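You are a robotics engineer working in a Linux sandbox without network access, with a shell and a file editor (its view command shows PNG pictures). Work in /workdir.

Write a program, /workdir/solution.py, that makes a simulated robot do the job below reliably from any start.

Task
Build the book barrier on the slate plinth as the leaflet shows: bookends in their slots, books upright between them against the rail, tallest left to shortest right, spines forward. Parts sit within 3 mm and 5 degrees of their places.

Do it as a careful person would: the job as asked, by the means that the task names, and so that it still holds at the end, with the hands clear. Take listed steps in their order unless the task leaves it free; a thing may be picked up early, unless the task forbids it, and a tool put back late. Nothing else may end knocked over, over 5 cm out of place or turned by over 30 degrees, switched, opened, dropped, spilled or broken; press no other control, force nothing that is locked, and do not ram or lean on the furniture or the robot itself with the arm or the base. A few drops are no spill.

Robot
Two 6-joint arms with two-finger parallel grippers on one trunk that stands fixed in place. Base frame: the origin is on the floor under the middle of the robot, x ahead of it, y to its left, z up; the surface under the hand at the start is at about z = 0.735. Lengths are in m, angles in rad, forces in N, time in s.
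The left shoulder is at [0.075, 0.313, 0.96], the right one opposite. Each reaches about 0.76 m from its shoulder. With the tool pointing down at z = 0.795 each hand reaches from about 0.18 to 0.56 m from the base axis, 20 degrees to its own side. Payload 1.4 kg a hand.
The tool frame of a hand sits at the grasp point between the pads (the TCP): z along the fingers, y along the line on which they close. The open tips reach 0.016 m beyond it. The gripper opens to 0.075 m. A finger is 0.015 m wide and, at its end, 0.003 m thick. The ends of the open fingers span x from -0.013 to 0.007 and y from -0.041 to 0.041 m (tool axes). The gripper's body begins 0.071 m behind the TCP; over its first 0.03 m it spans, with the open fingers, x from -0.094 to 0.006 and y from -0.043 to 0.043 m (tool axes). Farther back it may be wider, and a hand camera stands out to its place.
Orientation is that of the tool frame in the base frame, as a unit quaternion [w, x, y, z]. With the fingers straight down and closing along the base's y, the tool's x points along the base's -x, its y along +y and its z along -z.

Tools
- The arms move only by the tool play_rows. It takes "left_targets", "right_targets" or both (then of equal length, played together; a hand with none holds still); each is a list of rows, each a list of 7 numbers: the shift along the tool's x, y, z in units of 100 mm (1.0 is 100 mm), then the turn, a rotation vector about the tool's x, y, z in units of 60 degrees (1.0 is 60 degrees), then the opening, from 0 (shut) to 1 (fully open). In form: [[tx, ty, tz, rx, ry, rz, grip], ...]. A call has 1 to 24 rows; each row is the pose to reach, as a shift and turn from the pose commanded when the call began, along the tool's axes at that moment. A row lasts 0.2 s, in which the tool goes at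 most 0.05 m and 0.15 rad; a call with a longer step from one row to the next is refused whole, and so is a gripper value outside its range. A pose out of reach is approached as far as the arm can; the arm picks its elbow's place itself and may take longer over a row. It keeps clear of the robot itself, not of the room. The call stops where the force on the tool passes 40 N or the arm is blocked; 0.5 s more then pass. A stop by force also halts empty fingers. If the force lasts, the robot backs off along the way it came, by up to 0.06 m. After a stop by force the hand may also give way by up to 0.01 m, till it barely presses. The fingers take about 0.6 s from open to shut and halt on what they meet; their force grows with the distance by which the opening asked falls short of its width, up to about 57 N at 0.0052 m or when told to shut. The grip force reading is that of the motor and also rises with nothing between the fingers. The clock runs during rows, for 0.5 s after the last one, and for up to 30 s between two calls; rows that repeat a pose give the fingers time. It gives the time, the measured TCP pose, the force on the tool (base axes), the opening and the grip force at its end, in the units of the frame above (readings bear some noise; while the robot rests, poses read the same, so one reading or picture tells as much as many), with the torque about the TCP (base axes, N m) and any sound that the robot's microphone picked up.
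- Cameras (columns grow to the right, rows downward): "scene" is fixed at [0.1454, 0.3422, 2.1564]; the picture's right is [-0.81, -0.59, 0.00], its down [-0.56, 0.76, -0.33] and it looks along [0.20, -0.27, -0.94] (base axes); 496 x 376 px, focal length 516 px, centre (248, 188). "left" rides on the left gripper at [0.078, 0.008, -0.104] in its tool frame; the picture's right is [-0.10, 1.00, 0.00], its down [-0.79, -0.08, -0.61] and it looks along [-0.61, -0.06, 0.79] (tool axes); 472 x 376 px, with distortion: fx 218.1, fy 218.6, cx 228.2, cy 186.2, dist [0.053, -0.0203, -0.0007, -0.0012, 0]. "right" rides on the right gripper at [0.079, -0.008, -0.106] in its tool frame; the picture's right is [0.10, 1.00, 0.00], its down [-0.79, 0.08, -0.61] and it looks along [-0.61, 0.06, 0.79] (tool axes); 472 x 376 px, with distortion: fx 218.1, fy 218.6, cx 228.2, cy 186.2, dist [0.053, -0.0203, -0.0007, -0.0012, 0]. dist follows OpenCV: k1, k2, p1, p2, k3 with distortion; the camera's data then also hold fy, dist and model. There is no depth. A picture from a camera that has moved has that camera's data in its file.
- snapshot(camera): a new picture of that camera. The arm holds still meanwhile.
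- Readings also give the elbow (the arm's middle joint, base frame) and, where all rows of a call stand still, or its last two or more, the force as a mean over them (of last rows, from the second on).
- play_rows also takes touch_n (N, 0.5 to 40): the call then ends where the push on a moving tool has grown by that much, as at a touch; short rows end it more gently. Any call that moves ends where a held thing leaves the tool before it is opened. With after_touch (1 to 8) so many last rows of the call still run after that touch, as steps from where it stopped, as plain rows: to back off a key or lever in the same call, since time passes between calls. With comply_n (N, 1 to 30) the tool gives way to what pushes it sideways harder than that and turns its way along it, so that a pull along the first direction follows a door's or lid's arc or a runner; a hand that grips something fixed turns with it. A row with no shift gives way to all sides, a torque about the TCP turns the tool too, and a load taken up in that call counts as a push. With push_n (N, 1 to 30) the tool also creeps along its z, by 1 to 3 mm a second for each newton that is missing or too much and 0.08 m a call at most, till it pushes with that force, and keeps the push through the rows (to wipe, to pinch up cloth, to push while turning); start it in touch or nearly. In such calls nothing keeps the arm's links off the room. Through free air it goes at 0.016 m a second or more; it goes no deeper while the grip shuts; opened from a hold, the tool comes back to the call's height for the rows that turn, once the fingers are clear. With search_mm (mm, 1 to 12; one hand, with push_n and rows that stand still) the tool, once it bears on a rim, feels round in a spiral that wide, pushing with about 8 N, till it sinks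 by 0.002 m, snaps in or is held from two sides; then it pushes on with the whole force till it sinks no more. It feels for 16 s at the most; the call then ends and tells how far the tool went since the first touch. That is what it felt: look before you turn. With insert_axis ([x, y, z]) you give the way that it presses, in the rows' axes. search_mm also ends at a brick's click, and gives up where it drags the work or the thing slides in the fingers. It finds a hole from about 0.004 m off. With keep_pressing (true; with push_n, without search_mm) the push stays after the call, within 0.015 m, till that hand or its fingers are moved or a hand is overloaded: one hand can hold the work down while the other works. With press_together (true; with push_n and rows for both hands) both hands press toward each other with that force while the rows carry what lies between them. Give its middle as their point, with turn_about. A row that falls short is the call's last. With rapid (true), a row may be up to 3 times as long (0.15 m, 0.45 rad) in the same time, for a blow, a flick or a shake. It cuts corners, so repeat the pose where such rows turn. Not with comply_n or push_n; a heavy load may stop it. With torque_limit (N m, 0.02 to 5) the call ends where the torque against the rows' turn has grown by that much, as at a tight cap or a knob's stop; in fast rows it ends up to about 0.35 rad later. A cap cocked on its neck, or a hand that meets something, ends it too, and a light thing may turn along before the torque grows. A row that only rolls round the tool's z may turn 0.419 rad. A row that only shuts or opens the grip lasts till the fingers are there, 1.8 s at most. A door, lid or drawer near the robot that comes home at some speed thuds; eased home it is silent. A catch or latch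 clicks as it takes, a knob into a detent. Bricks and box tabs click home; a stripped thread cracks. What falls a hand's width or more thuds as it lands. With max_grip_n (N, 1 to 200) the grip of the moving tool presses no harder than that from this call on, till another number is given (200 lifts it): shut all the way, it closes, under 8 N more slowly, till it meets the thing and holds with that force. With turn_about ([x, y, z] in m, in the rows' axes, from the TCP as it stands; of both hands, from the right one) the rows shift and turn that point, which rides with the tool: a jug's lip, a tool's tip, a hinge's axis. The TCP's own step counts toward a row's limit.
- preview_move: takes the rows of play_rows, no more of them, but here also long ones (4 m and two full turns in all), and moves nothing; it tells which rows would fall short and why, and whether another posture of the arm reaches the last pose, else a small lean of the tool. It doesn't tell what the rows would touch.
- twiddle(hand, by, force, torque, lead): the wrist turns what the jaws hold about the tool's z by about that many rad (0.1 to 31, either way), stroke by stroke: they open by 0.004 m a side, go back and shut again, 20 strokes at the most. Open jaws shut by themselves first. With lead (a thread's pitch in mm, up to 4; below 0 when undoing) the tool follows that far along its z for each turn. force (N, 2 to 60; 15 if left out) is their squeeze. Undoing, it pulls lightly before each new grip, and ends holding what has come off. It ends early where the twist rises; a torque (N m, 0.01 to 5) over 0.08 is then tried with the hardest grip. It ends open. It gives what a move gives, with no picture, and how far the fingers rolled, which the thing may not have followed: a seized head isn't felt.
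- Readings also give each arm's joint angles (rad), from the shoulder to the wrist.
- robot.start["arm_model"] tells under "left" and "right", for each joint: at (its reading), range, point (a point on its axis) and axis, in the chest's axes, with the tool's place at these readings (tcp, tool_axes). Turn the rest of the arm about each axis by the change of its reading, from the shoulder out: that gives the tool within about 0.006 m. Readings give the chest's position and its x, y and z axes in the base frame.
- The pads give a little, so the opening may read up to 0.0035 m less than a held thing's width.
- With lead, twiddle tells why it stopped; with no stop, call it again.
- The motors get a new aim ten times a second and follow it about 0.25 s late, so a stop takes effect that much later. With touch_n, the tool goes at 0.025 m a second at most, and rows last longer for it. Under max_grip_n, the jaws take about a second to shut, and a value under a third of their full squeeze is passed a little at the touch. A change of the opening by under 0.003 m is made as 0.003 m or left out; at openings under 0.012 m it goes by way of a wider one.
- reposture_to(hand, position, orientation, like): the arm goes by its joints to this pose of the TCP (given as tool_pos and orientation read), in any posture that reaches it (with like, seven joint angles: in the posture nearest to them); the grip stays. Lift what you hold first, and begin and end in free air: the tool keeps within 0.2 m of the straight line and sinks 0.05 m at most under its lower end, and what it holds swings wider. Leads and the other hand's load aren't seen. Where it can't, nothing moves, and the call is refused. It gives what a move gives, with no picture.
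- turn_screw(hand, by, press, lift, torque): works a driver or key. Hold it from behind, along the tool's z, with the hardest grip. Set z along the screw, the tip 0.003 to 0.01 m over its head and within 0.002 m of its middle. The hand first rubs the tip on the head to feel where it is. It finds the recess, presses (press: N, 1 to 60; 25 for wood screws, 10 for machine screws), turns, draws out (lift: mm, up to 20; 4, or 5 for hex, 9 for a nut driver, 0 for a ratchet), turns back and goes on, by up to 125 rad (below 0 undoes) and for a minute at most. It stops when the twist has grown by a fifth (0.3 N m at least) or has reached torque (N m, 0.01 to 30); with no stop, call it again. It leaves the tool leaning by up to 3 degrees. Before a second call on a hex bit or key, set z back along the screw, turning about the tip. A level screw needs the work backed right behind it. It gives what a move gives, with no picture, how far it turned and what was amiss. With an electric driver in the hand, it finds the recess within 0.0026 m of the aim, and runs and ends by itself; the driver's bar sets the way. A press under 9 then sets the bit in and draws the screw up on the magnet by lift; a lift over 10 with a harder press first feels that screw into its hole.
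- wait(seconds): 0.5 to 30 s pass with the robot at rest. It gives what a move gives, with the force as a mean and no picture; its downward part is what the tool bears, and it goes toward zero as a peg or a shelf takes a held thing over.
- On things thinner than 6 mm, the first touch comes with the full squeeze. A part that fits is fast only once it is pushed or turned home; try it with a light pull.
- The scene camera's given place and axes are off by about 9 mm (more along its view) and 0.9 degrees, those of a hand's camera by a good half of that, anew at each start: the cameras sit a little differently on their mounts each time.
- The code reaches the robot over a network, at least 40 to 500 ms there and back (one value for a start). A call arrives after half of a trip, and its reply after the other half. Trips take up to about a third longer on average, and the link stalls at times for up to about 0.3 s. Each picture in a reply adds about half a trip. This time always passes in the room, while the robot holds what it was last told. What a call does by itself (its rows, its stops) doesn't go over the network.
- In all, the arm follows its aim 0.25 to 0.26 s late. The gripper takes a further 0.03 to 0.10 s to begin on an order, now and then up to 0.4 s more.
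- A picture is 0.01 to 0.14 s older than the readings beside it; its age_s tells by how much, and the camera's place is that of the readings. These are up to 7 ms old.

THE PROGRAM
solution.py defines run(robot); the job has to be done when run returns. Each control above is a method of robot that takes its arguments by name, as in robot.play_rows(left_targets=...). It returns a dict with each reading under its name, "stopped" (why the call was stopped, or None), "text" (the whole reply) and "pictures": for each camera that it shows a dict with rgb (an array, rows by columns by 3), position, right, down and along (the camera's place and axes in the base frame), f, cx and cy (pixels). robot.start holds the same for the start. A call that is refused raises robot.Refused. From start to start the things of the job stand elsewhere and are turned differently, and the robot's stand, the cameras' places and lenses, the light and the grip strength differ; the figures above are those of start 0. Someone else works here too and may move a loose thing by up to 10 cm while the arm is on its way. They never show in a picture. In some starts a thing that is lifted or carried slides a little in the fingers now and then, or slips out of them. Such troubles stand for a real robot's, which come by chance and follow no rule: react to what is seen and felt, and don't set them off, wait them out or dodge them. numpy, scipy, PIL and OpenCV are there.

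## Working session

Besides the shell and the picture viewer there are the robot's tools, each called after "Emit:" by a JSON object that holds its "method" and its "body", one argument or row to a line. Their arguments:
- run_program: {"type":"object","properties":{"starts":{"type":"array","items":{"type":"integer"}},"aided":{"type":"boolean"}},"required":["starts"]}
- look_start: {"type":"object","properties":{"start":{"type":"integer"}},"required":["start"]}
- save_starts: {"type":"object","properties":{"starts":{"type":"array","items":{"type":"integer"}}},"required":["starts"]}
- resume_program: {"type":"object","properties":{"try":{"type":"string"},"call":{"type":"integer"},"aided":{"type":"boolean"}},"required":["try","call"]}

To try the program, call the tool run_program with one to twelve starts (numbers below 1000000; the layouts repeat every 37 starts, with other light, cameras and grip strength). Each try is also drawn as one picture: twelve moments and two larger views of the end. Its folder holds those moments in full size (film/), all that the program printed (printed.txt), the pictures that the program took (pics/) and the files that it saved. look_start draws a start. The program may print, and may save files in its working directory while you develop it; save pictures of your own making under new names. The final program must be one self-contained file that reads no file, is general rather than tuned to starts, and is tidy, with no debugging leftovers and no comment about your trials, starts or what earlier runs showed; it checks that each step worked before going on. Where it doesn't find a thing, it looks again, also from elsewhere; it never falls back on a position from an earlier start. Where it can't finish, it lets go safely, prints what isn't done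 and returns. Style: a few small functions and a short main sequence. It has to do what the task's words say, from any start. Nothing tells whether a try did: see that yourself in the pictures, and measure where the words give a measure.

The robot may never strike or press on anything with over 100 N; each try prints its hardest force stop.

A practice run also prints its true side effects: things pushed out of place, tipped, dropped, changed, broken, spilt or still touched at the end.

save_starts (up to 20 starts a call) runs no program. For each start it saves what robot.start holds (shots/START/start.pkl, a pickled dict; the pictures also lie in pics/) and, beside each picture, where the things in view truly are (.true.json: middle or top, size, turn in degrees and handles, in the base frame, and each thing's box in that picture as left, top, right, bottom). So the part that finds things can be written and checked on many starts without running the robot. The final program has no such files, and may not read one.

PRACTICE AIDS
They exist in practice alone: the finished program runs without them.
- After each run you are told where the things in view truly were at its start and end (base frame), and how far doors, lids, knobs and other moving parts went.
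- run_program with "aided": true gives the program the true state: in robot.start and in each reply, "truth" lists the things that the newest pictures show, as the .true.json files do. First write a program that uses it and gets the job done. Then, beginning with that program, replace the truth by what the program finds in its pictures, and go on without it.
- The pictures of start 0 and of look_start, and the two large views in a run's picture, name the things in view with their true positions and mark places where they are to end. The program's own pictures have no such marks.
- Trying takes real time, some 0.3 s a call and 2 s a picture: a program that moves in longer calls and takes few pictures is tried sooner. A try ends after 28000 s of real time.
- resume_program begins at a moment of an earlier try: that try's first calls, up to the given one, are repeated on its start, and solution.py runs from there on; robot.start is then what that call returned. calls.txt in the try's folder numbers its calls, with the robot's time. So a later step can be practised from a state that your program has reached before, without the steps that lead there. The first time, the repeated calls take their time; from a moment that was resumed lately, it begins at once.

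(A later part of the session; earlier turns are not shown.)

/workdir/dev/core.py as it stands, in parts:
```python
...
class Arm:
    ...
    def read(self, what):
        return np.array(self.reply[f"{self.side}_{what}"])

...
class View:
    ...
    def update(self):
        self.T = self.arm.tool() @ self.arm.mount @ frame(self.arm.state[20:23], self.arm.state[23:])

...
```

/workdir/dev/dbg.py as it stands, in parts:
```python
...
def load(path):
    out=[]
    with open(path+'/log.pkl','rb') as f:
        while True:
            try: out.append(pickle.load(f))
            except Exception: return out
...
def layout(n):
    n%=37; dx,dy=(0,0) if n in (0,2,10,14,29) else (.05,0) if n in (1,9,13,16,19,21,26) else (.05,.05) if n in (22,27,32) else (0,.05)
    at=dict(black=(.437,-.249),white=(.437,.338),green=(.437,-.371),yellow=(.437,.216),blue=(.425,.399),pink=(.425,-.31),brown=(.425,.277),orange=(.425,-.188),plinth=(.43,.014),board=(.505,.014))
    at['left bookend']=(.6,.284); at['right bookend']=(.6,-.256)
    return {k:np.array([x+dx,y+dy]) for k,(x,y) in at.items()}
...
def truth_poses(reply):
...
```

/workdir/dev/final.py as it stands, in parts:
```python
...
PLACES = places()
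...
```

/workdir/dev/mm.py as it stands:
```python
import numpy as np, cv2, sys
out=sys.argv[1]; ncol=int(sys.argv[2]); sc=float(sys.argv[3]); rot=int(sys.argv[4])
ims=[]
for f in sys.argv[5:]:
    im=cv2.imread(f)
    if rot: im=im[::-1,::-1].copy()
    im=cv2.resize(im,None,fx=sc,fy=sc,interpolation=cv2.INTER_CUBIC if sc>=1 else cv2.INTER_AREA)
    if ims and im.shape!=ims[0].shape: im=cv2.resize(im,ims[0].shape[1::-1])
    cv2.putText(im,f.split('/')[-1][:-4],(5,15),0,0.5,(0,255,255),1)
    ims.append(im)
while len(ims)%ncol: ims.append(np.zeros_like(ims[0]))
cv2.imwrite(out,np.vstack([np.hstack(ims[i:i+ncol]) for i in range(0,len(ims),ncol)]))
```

View /tmp/a.jpg

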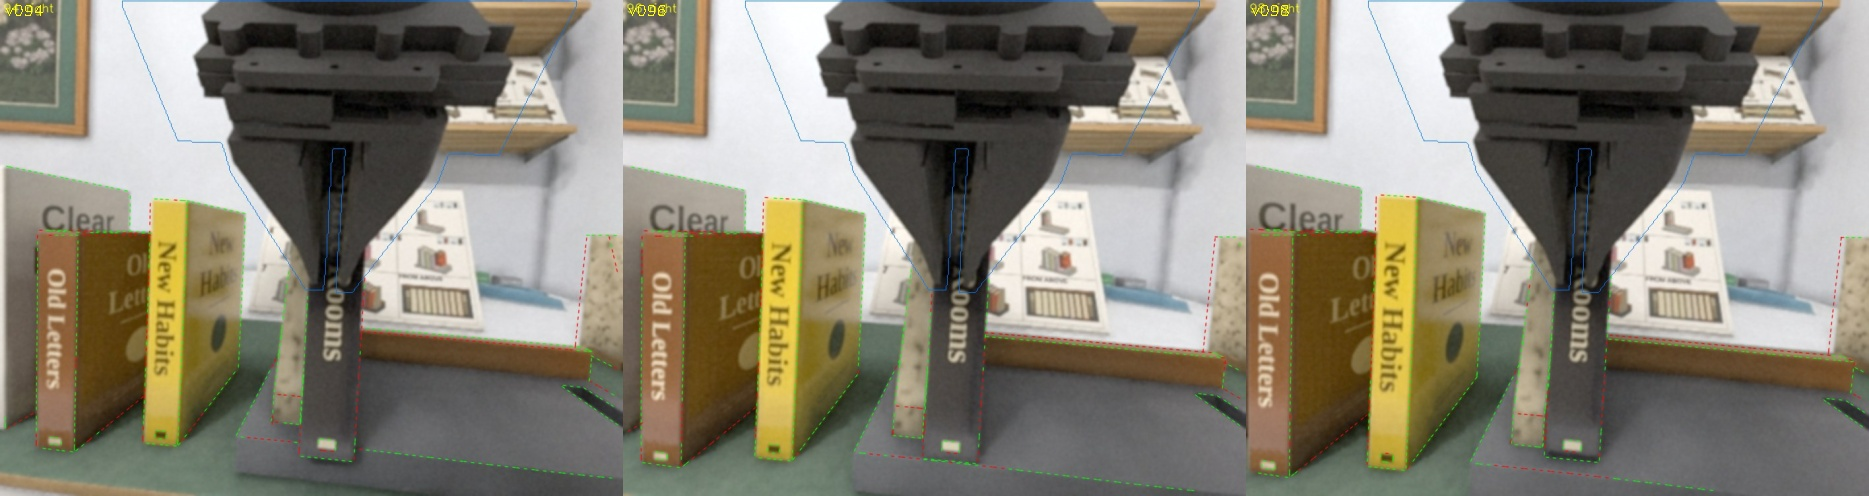

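```bash
cd /workdir; cat > dev/a6.py <<'EOF'
# true final errors from aided logs
for f in ('core','dbg','task'): exec(open(f'/workdir/dev/{f}.py').read())
import sys
E={k:[] for k in PLACES}; runs=[]
for pat in sys.argv[1:]:
  for d in sorted(glob.glob(f'/workdir/runs/{pat}_start*')):
    last={}
    for name,kw,r in load(d):
        if r is not None: last.update(truth_poses(r))
    o=layout(int(d.split('start')[1]))['plinth']; row=[]
    for k in PLACES:
        if k not in last: continue
        e=(np.array(last[k]['centre'][:2])-o-PLACES[k][:2,3])*1000+((0,0) if 'end' in k else (1.5,0))
        if np.abs(e).max()<15: E[k].append(e); row.append(f'{e[1]:5.1f}'+('*' if abs(e[0])>1.6 else ' '))
        else: row.append('   -  ')
    print(f'{d.split("/")[-1]:13}',*row)
for k,v in E.items(): v=np.array(v); print(k,len(v),'y mean %.2f sd %.2f min %.1f max %.1f'%(v[:,1].mean(),v[:,1].std(),v[:,1].min(),v[:,1].max()))
EOF
python dev/a6.py 023 024 025
```

```text
023_start22    -0.4   -1.2   -1.0    0.2    0.4    0.1   -0.2    1.0    0.7    0.4 
023_start3      0.6    0.8    1.0    1.2    1.4    0.1    0.8    1.0   -0.3   -0.6 
024_start11    -0.4    0.8     -      -      -      -      -      -      -      -  
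024_start14     0.6    0.8    0.0    0.2    0.4    0.1    0.8    1.0    0.7    0.4 
024_start16    -0.4   -0.2     -      -      -      -      -      -      -      -  
024_start4      0.6   -0.2     -      -      -      -      -      -      -      -  
024_start64    -0.4   -1.2   -1.0    0.2    0.4   -1.9   -1.2    0.0   -1.3   -0.6 
024_start7     -0.4   -0.2    0.0   -0.8    0.4    1.1   -0.2    0.0   -0.3   -0.6 
025_start11    -0.4   -1.2   -1.0    0.2    0.4    0.1    0.8    1.0   -0.3   -0.6 
025_start12    -0.4   -0.2    1.0    1.2    1.4   -0.9*  -0.2    0.0    0.7     -  
025_start15     0.6   -0.2    1.0    0.2    0.4    0.1   -0.2    1.0    1.7   -0.6 
025_start16     0.6   -2.2   -1.0   -0.8    0.4    1.1    0.8    1.0   -0.3    0.4 
025_start17     0.6   -1.2    0.0    0.2    1.4    0.1   -0.2    0.0   -0.3    0.4 
025_start18     0.6   -1.2    0.0    0.2    1.4   -0.9   -0.2    0.0   -0.3   -0.6 
025_start19    -0.4   -0.2    0.0    0.2    1.4    0.1    0.8    2.0    2.7    0.4 
025_start20     0.6    0.8    1.0    0.2   -0.6   -0.9   -0.2    1.0   -0.3   -0.6 
025_start21    -0.4   -1.2   -1.0   -0.8    0.4    0.1   -0.2    1.0   -0.3   -0.6 
025_start29    -0.4   -1.2    0.0    0.2    1.4    1.1    0.8    0.0   -0.3    0.4 
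025_start4     -0.4   -0.2    1.0    0.2    1.4    2.1    1.8    1.0   -0.3    0.4 
025_start69     0.6   -1.2    0.0    0.2    0.4    1.1    0.8    1.0   -0.3    0.4 
left bookend 20 y mean 0.05 sd 0.50 min -0.4 max 0.6
black 20 y mean -0.50 sd 0.84 min -2.2 max 0.8
white 17 y mean 0.00 sd 0.77 min -1.0 max 1.0
green 17 y mean 0.14 sd 0.54 min -0.8 max 1.2
yellow 17 y mean 0.75 sd 0.59 min -0.6 max 1.4
blue 17 y mean 0.16 sd 0.94 min -1.9 max 2.1
pink 17 y mean 0.27 sd 0.70 min -1.2 max 1.8
brown 17 y mean 0.71 sd 0.57 min 0.0 max 2.0
orange 17 y mean 0.11 sd 0.91 min -1.3 max 2.7
right bookend 16 y mean -0.10 sd 0.50 min -0.6 max 0.4
```

```bash
cd /workdir; awk '/>> install right bookend/{f=1} f' runs/025_start19/notes.txt | grep -E 'true|PRINT|SLID|>> (bring|put_back|grip_end)' | sed 's/right bookend: //; s/  */ /g; s/diff.*//' | cut -c1-110 | head -64; echo; grep -B3 -m1 'PRINT' runs/025_start18/notes.txt | cut -c1-150;  grep -B8 'PRINT Starting over with the black' runs/025_start18/notes.txt | cut -c1-150
```

```text
 est [ 169.7 -270.8 82.5] rot [0. 0. 0.3] true [ 170. -270. 82.] yaw 0.0 tilt 0 
>> grip_end right bookend
 est [ 169.4 -271. 82.5] rot [0. 0. 0.3] true [ 170. -270. 82.] yaw 0.0 tilt 0 
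 est [ 170.1 -270.9 84.2] rot [-0.3 -0.2 0.6] true [ 170. -269. 83.] yaw 0.0 tilt 1 
 est [ 171.1 -270.4 97. ] rot [-0.3 -0.2 0.8] true [ 170. -269. 93.] yaw 0.0 tilt 1 
>> bring right bookend
 est [ 172.6 -268.6 106.7] rot [-0.3 -0.3 0.8] true [ 172. -269. 103.] yaw 0.0 tilt 1 
 est [ 34. -206.7 256.7] rot [4.2 2.2 1. ] true [ 34. -208. 254.] yaw 0.0 tilt 5 
 est [ -5. -141.1 258.8] rot [8.4 4.2 0.7] true [ -5. -141. 258.] yaw 0.0 tilt 9 
 est [ -6.8 -143.4 136.8] rot [8. 3.7 0.3] true [ -6. -143. 136.] yaw -1.0 tilt 9 
 est [ -11.5 -130.5 104.6] rot [ 7.1 5. -0. ] true [ -11. -129. 104.] yaw -1.0 tilt 9 
 est [ -3.8 -120.1 93.9] rot [ 0.6 0.6 -0.1] true [ -4. -120. 94.] yaw -1.0 tilt 1 
 est [ -3.4 -119.5 100.6] rot [ 0.1 0.9 -0.1] true [ -5. -119. 93.] yaw 0.0 tilt 0 
PRINT Starting over with the the right bookend is not seated.
 est [ -4.2 -119.7 100.5] rot [0.1 1. 0.1] true [ -5. -119. 93.] yaw 0.0 tilt 0 
>> grip_end right bookend
 est [ -3.1 -119.2 100.5] rot [0.1 1. 0.1] true [ -5. -119. 93.] yaw 0.0 tilt 0 
 est [ -3.3 -118.5 100.2] rot [0.2 0.9 0.1] true [ -5. -119. 94.] yaw 0.0 tilt 0 
 est [ -3.1 -119.1 110.2] rot [-0.1 1.2 0. ] true [ -5. -119. 103.] yaw 0.0 tilt 0 
>> bring right bookend
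 est [ -2.8 -118.2 269.8] rot [0.6 0.4 0.2] true [ -4. -118. 262.] yaw 0.0 tilt 1 
 est [ -3.3 -131.6 257.9] rot [ 3.6 2.9 -0.3] true [ -5. -131. 251.] yaw -1.0 tilt 4 
 est [ -5.9 -145.4 263.3] rot [ 8.1 4.1 -0.5] true [ -8. -144. 256.] yaw -1.0 tilt 8 
 est [ -5.3 -145.1 134.2] rot [ 8.2 3.5 -0.5] true [ -7. -144. 127.] yaw -1.0 tilt 9 
 est [ -6.8 -130.5 112. ] rot [ 7.3 3.9 -0. ] true [ -9. -129. 105.] yaw -1.0 tilt 8 
>> bring right bookend
 est [ -5.6 -132.8 267. ] rot [ 7.6 3.3 -0.1] true [ -7. -131. 259.] yaw -1.0 tilt 8 
 est [ -4.9 -136. 264.8] rot [ 7.9 3.8 -0. ] true [ -6. -134. 257.] yaw 0.0 tilt 8 
 est [ -5.5 -144.3 260.7] rot [ 8.1 4.1 -0. ] true [ -7. -142. 253.] yaw -1.0 tilt 8 
 est [ -5. -143.8 134.6] rot [ 8. 3.3 -0.1] true [ -7. -142. 127.] yaw -1.0 tilt 9 
 est [ -6. -131.9 112.4] rot [ 7. 3.7 -0. ] true [ -8. -130. 105.] yaw -1.0 tilt 8 
>> bring right bookend
 est [ -3.2 -131.7 266.9] rot [ 7.7 2.9 -0.3] true [ -5. -130. 259.] yaw -1.0 tilt 8 
 est [ -4. -135.1 264.4] rot [ 8. 3.5 -0.1] true [ -6. -133. 256.] yaw 0.0 tilt 8 
 est [ -5.6 -143. 261.8] rot [ 8. 4. -0.] true [ -7. -141. 254.] yaw -1.0 tilt 8 
 est [ -6.3 -143.5 134.5] rot [8. 3.4 0.1] true [ -8. -141. 127.] yaw 0.0 tilt 9 
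 est [ -5.5 -132.7 112.5] rot [ 7.2 3.7 -0.2] true [ -7. -130. 105.] yaw -1.0 tilt 8 
>> bring right bookend
 est [ -3.9 -135. 268.1] rot [ 7.5 2.5 -0.6] true [ -6. -133. 260.] yaw -1.0 tilt 8 
 est [ -6.9 -136.6 262.8] rot [7.7 3.6 0.1] true [ -9. -134. 255.] yaw 0.0 tilt 8 
 est [ -5.2 -143.4 262.3] rot [ 8.1 3.9 -0. ] true [ -7. -141. 254.] yaw -1.0 tilt 9 
 est [ -5.3 -144.3 133.9] rot [8.1 3.6 0. ] true [ -7. -142. 126.] yaw 0.0 tilt 9 
 est [ -6.5 -132.3 112.9] rot [ 6.6 3.6 -0.4] true [ -8. -129. 105.] yaw -1.0 tilt 8 
>> bring right bookend
 est [ -3.7 -134.4 265.9] rot [ 7. 2.8 -0.7] true [ -6. -132. 258.] yaw -1.0 tilt 7 
 est [ -5.2 -136.4 261.9] rot [ 7.3 3.5 -0.1] true [ -7. -134. 254.] yaw 0.0 tilt 8 
 est [ -5.6 -144.1 261.2] rot [ 7.8 3.8 -0.2] true [ -8. -142. 253.] yaw -1.0 tilt 8 
 est [ -6.4 -145.8 133.8] rot [8.1 3.7 0.1] true [ -8. -143. 126.] yaw 0.0 tilt 9 
 est [ -4.7 -133.1 113. ] rot [ 6.5 3.4 -0.1] true [ -6. -129. 105.] yaw -1.0 tilt 8 
PRINT Starting over with the the right bookend does not go into its slot.
>> put_back right bookend
 est [ -8.8 -120.9 106.5] rot [0. 0. 0.8] true [ 0. -119. 99.] yaw 0.0 tilt 9 
>> grip_end right bookend
 est [ -1.3 -120.6 106.5] rot [0. 0. 1.] true [ 0. -119. 99.] yaw 0.0 tilt 9 
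 est [ -1.3 -121.9 104.9] rot [-0.4 0.1 0.9] true [ 0. -120. 99.] yaw 0.0 tilt 9 
 est [ -1.4 -121.5 114.6] rot [-0.5 0.8 1.1] true [ -1. -119. 109.] yaw 0.0 tilt 10 
>> bring right bookend
 est [ 0.8 -119.1 265.6] rot [ 0.3 -0.3 0.7] true [ 1. -118. 259.] yaw 0.0 tilt 9 
 est [ -5.2 -145.8 261.5] rot [ 7.8 4.1 -0.2] true [ -5. -144. 256.] yaw -1.0 tilt 16 
 est [ -5.4 -145.8 135.1] rot [8. 3.6 0. ] true [ -4. -143. 129.] yaw -1.0 tilt 15 
 est [ -6.8 -132.2 110.2] rot [ 6.5 3.8 -0.1] true [ -6. -129. 104.] yaw -1.0 tilt 15 
>> bring right bookend
 est [ -6.3 -132.1 267. ] rot [ 7. 3.3 -0.3] true [ -3. -131. 260.] yaw 0.0 tilt 13 
 est [ -5.7 -137.8 261.4] rot [ 7.3 4. -0.2] true [ -3. -136. 254.] yaw 0.0 tilt 14 

#54 look left placed=True yelw:102/0.60/0.43 bron:34/0.74/0.43 lefd:54/0.83/0.80
      off left bookend [ 0.  -0.1  4.3  0.4  0.3  0. ]
      left bookend: est [ -4.4 118.8  97.8] rot [0.4 0.3 0. ]  true [ -5. 119.  93.] yaw 0.0 tilt 0  diff [ 0.6 -0.2  4.8]
PRINT Starting over with the left bookend: the left bookend is not seated.
>> pick_up black
#95 r at [ 372.5 -203.5  852.7]  F [-1.7 -0.6 -0.1] g 0.0297
#96 look right placed=True plih:113/0.83/0.55 blak:77/0.74/0.30? gren:88/0.57/0.65 pink:136/0.86/0.68 orae:138/0.44/0.33
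      black: est [   7.7 -262.8   93.5] rot [-0.1 -0.1 -0.1]  true [   7. -262.   93.] yaw 0.0 tilt 0  diff [ 0.7 -0.8  0.5]
#97 r at [ 380.8 -199.2  877.8] err [8.7 3.4 8.7] [ 0.8 -2.5 -0.2] F [-0.3  0.4  0.6] g 0.03
      imprint 0.19 SLID [ 7.1  0.  -8.6  0.  -4.5 -0. ]
!! pick_up the black has slipped in the fingers
!! grip_book the black has slipped in the fingers
PRINT Starting over with the black: the black has slipped in the fingers.
```

```bash
cd /workdir; grep -B9 -A12 -m1 'PRINT' runs/025_start19/notes.txt | grep -E '^#' | cut -c1-200; N=$(grep -B9 -A12 -m1 'PRINT' runs/025_start19/notes.txt | grep ' look ' | cut -d' ' -f1 | tr -d '#'); python dev/mm.py /tmp/a.jpg 2 0.85 0 $(for n in $N; do echo runs/025_start19/v$n.jpg; done | head -3) runs/025_start18/v054.jpg
```

```text
#421 look right placed=True plih:21/0.68/0.95 gren:13/0.92/0.00 yelw:39/0.48/0.00 blue:72/0.63/0.00 pink:113/0.80/0.11 bron:111/0.65/0.43 orae:52/0.87/0.33 rigd:69/0.80/0.21?
#422 r at [ 486.2 -107.   911.9] err [ 0.5 -0.1  0.4] [ 0.  -0.1 -0.1] F [ 0.4 -0.5 -6.3] g 0.0178
#423 r at [ 496.8 -103.9  928.1]  F [-0.4 -1.8 -0.8] g 0.0338
#424 r at [ 468.7 -103.5  967.4] err [ 1.8  0.4 -0.6] [ 0.1 -0.3  0.3] F [ 0.3  1.  -0.3] g 0.0338
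#425 look right placed=True whie:25/0.55/0.10 gren:47/0.80/0.15 yelw:67/0.73/0.25 blue:88/0.91/0.51 pink:115/0.63/0.43 bron:104/0.68/0.53 orae:73/0.87/0.54 rigd:65/0.71/0.67
#426 r at [ 300.2 -380.5 1027.3] err [ 0.2 -0.5 -2.7] [ 0.   0.1 -0.3] F [ 0.6  0.1 -0.5] g 0.075
#427 r at [ 405.5 -107.4  976.4] err [-1.7 -2.1 -0.7] [-0.1  0.3  0. ] F [-1.2 -0.8 -0.2] g 0.075
#428 look right placed=True plih:18/0.59/0.22 blak:44/0.81/0.16 whie:58/0.76/0.40 gren:108/0.75/0.46 yelw:122/0.73/0.61 blue:106/0.79/0.51 pink:95/0.66/0.52 bron:87/0.73/0.46 orae:78/0.65/0.34 rigd:70
#429 r at [ 446.1 -107.1  930.4] err [-3.1 -1.1 -2. ] [-0.2  0.2 -0. ] F [-0.8 -0.7  0.1] g 0.075
#430 look right placed=True plih:22/0.60/0.23 blak:11/0.74/0.00 whie:40/0.63/0.01 gren:57/0.59/0.00 yelw:86/0.77/0.33 blue:143/0.56/0.46 pink:121/0.83/0.55 bron:108/0.69/0.44 orae:94/0.80/0.27 rigd:89
#431 r at [ 485.2 -106.   917.6] err [-2.  -0.8 -0. ] [-0.   0.1  0. ] F [-0.7 -0.4  0.2] g 0.04
```

View /tmp/a.jpg

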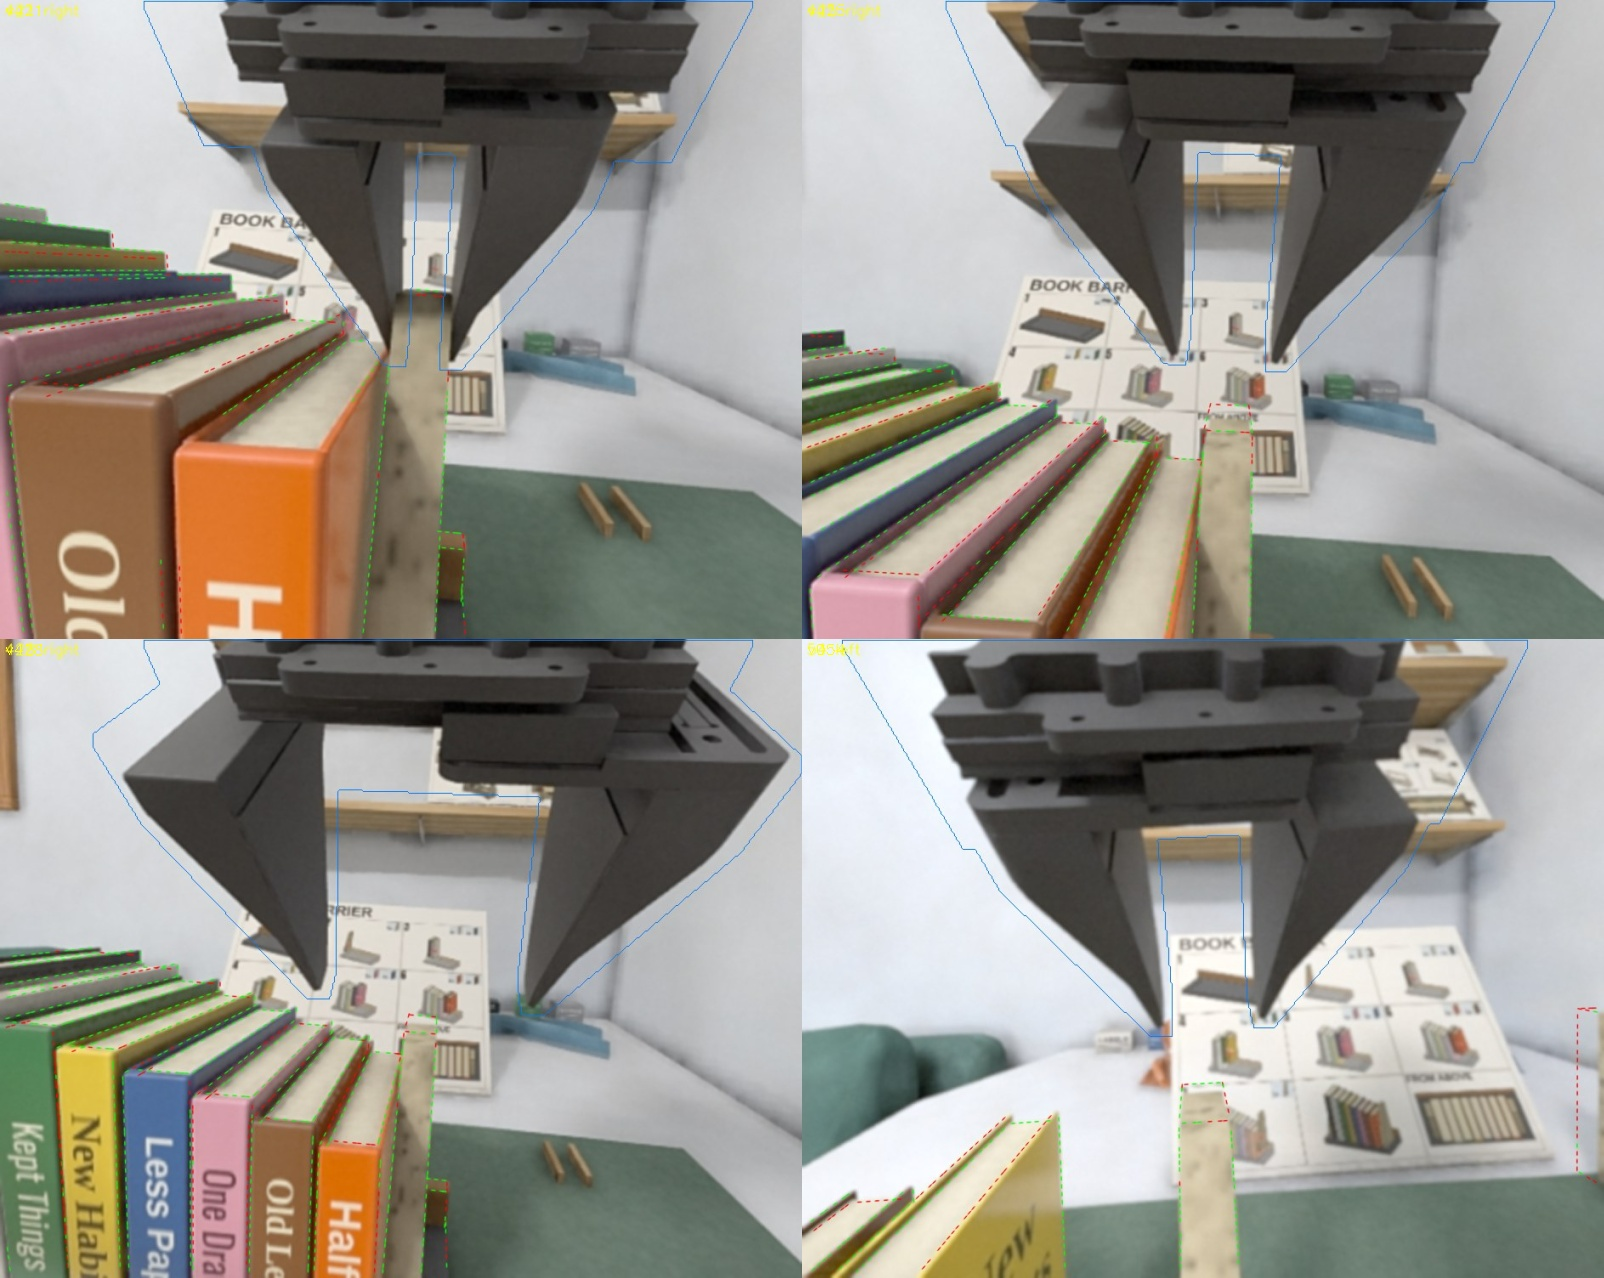

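```bash
cd /workdir; cat > dev/a3.py <<'EOF'
import sys
exec(open('/workdir/dev/final.py').read()); exec(open('/workdir/dev/dbg.py').read())
log=load(sys.argv[1]); n=0; last=None; k=sys.argv[2]; lo=int(sys.argv[3])
for name,kw,r in log:
    if name=='note': continue
    if name!='start': n+=1
    T=truth_poses(r)
    if k in T and n>lo:
        s=(tuple(T[k]['centre']),T[k]['yaw'],T[k]['tilt'])
        if s!=last: print(n,s,end='; ')
        last=s
EOF
python dev/a3.py runs/025_start12 blue 276; echo; python dev/a3.py runs/025_start12 'right bookend' 428; echo; awk '/PRINT/{f=1} f' runs/025_start12/notes.txt | grep -E '^#|PRINT|>>' | grep -v look | cut -c1-120 | sed -n '7,36p'
```

```text
277 ((0.428, 0.047, 0.845), -90.0, 0); 490 ((0.428, 0.048, 0.845), -90.0, 1); 491 ((0.428, 0.047, 0.845), -90.0, 0); 494 ((0.424, 0.046, 0.845), -90.0, 0); 503 ((0.423, 0.046, 0.845), -90.0, 0); 511 ((0.422, 0.046, 0.845), -90.0, 0); 516 ((0.423, 0.046, 0.845), -90.0, 0); 517 ((0.423, 0.044, 0.845), -90.0, 2); 518 ((0.423, 0.043, 0.845), -90.0, 2); 519 ((0.423, 0.042, 0.846), -90.0, 3); 520 ((0.423, 0.041, 0.846), -90.0, 4); 521 ((0.423, 0.04, 0.846), -90.0, 4); 522 ((0.423, 0.046, 0.845), -90.0, 0); 527 ((0.424, 0.047, 0.845), -90.0, 0); 530 ((0.421, 0.046, 0.845), -90.0, 0); 
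429 ((0.601, -0.207, 0.847), -90.0, 1); 431 ((0.611, -0.141, 0.753), 35.0, 90); 490 ((0.611, -0.141, 0.753), 20.0, 90); 491 ((0.611, -0.141, 0.753), 19.0, 90); 494 ((0.611, -0.141, 0.753), 21.0, 90); 500 ((0.611, -0.141, 0.753), 20.0, 90); 502 ((0.611, -0.141, 0.753), 21.0, 90); 508 ((0.611, -0.141, 0.753), 20.0, 90); 511 ((0.611, -0.141, 0.753), 21.0, 90); 517 ((0.611, -0.141, 0.753), 22.0, 90); 522 ((0.611, -0.141, 0.753), 21.0, 90); 528 ((0.611, -0.141, 0.753), 20.0, 90); 530 ((0.611, -0.141, 0.753), 21.0, 90); 
>> inspect right bookend
#435 r at [ 458.8 -153.2  957.5] err [-3.6 -2.5 -1.5] [-0.2  0.2 -0. ] F [ 0.1 -0.3 -0.4] g 0.0747
#437 r at [ 338.1 -154.5  960.9] err [1.  1.1 1.9] [ 0.2 -0.2  0. ] F [ 1.3 -0.2  0.3] g 0.0747
#439 r at [ 258.3 -156.   960.3] err [ 1.2 -0.9  1.3] [0.  0.  0.1] F [-0.1  2.   0.7] g 0.0747
>> survey
#441 r at [ 259.3 -156.8  995.2] err [ 1.2 -1.2  0.6] [-0.2  0.1  0.2] F [-1.   1.9  1.4] g 0.0747
#442 r at [ 298.5 -379.4 1029.3] err [-1.5  0.6 -0.7] [ 0.2  0.  -0.2] F [0.2 0.9 0.2] g 0.0747
#443 l at [ 361.3  104.1 1020. ] err [ 1.3  4.1 -0. ] [ 0.3 -0.2  0.1] F [-1.   0.7 -0.5] g 0.0747
#445 l at [421.8  62.6 998.8] err [ 1.8  2.6 -1.2] [-0.1 -0.   0.4] F [-1.4  1.5 -1.1] g 0.0747
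#447 l at [ 319.6  239.6 1000. ] err [-0.4 -0.4  0. ] [ 0.1 -0.1  0.2] F [-0.8  0.   0.2] g 0.0747
#449 l at [ 341.6  422.  1029.3] err [ 1.6  2.  -0.7] [0.3 0.2 0.4] F [-1.1 -0.8  0. ] g 0.0747
#451 r at [ 360.3 -101.1 1017.9] err [ 0.3 -1.1 -2.1] [ 0.1 -0.1  0.4] F [-0.1 -0.9 -1.3] g 0.0747
#453 r at [ 420.4  -59.8 1000. ] err [ 0.4  0.2 -0. ] [ 0.3 -0.1  0.2] F [-2.5 -2.7 -1. ] g 0.0747
#455 r at [ 321.9 -239.6  998.2] err [ 1.9  0.4 -1.8] [-0.1  0.  -0.1] F [ 0.7  0.8 -0.3] g 0.0747
#457 r at [ 339.8 -419.5 1030.2] err [-0.2  0.5  0.2] [-0.2 -0.3 -0.2] F [ 0.   0.1 -0.5] g 0.0747
>> inspect right bookend
#459 r at [ 529.3 -106.7  960.9] err [-3.5 -2.4  1.9] [ 0.3 -0.   0.2] F [3.2 0.8 0.7] g 0.0747
#461 r at [ 408.7 -121.8  958.1] err [ 1.  -0.6 -0.9] [-0.2  0.2  0.1] F [ 0.4  0.7 -0.5] g 0.0747
#463 r at [ 302.8 -132.6  961.7] err [ 2.9 -0.3  2.7] [ 0.3 -0.   0.1] F [0.5 0.  0.5] g 0.0747
>> survey
#465 r at [ 306.  -133.5  994.2] err [ 2.5 -0.7 -0.6] [-0.1  0.1 -0. ] F [-0.6  0.  -0.9] g 0.0747
#466 r at [ 301.4 -379.1 1027.5] err [ 1.4  0.9 -2.5] [ 0.2 -0.2 -0.2] F [ 0.2  0.8 -0.5] g 0.0747
#467 l at [ 326.2   57.2 1019.8] err [ 6.2 -2.8 -0.2] [-0.1 -0.1  0. ] F [-2.4  2.  -2.9] g 0.0747
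#469 l at [383.   22.  998.8] err [ 3.   2.  -1.2] [-0.2  0.1  0.1] F [-1.2  1.  -0.6] g 0.0747
#471 l at [285.2 199.5 998.4] err [ 5.2 -0.5 -1.6] [ 0.2 -0.2  0.4] F [ 0.3 -0.5  1. ] g 0.0747
#473 l at [ 303.   382.9 1027.8] err [ 3.   2.9 -2.2] [ 0.3 -0.1  0.3] F [-0.4  0.2 -0.4] g 0.0747
#475 r at [ 322.4  -63.1 1021. ] err [ 2.4 -3.1  1. ] [ 0.  -0.6  0.4] F [-1.1 -0.7 -2. ] g 0.0747
#477 r at [ 381.6  -22.  1000.5] err [ 1.6 -2.   0.5] [ 0.6 -0.1  0.3] F [-1.1 -1.2 -0.6] g 0.0747
#479 r at [ 276.8 -200.8 1000.1] err [-3.2 -0.8  0.1] [-0.3 -0.1 -0.5] F [0.5 1.4 1.1] g 0.0747
#481 r at [ 297.8 -381.2 1029.2] err [-2.2 -1.2 -0.8] [-0.3  0.  -0. ] F [-0.7  0.6 -0.5] g 0.0747
```

```bash
cd /workdir; python dev/mm.py /tmp/a.jpg 3 0.6 0 $(ls runs/025_start12/v4[3-9]*.jpg | sed -n '2,4p')
```

```text
(no output)
```

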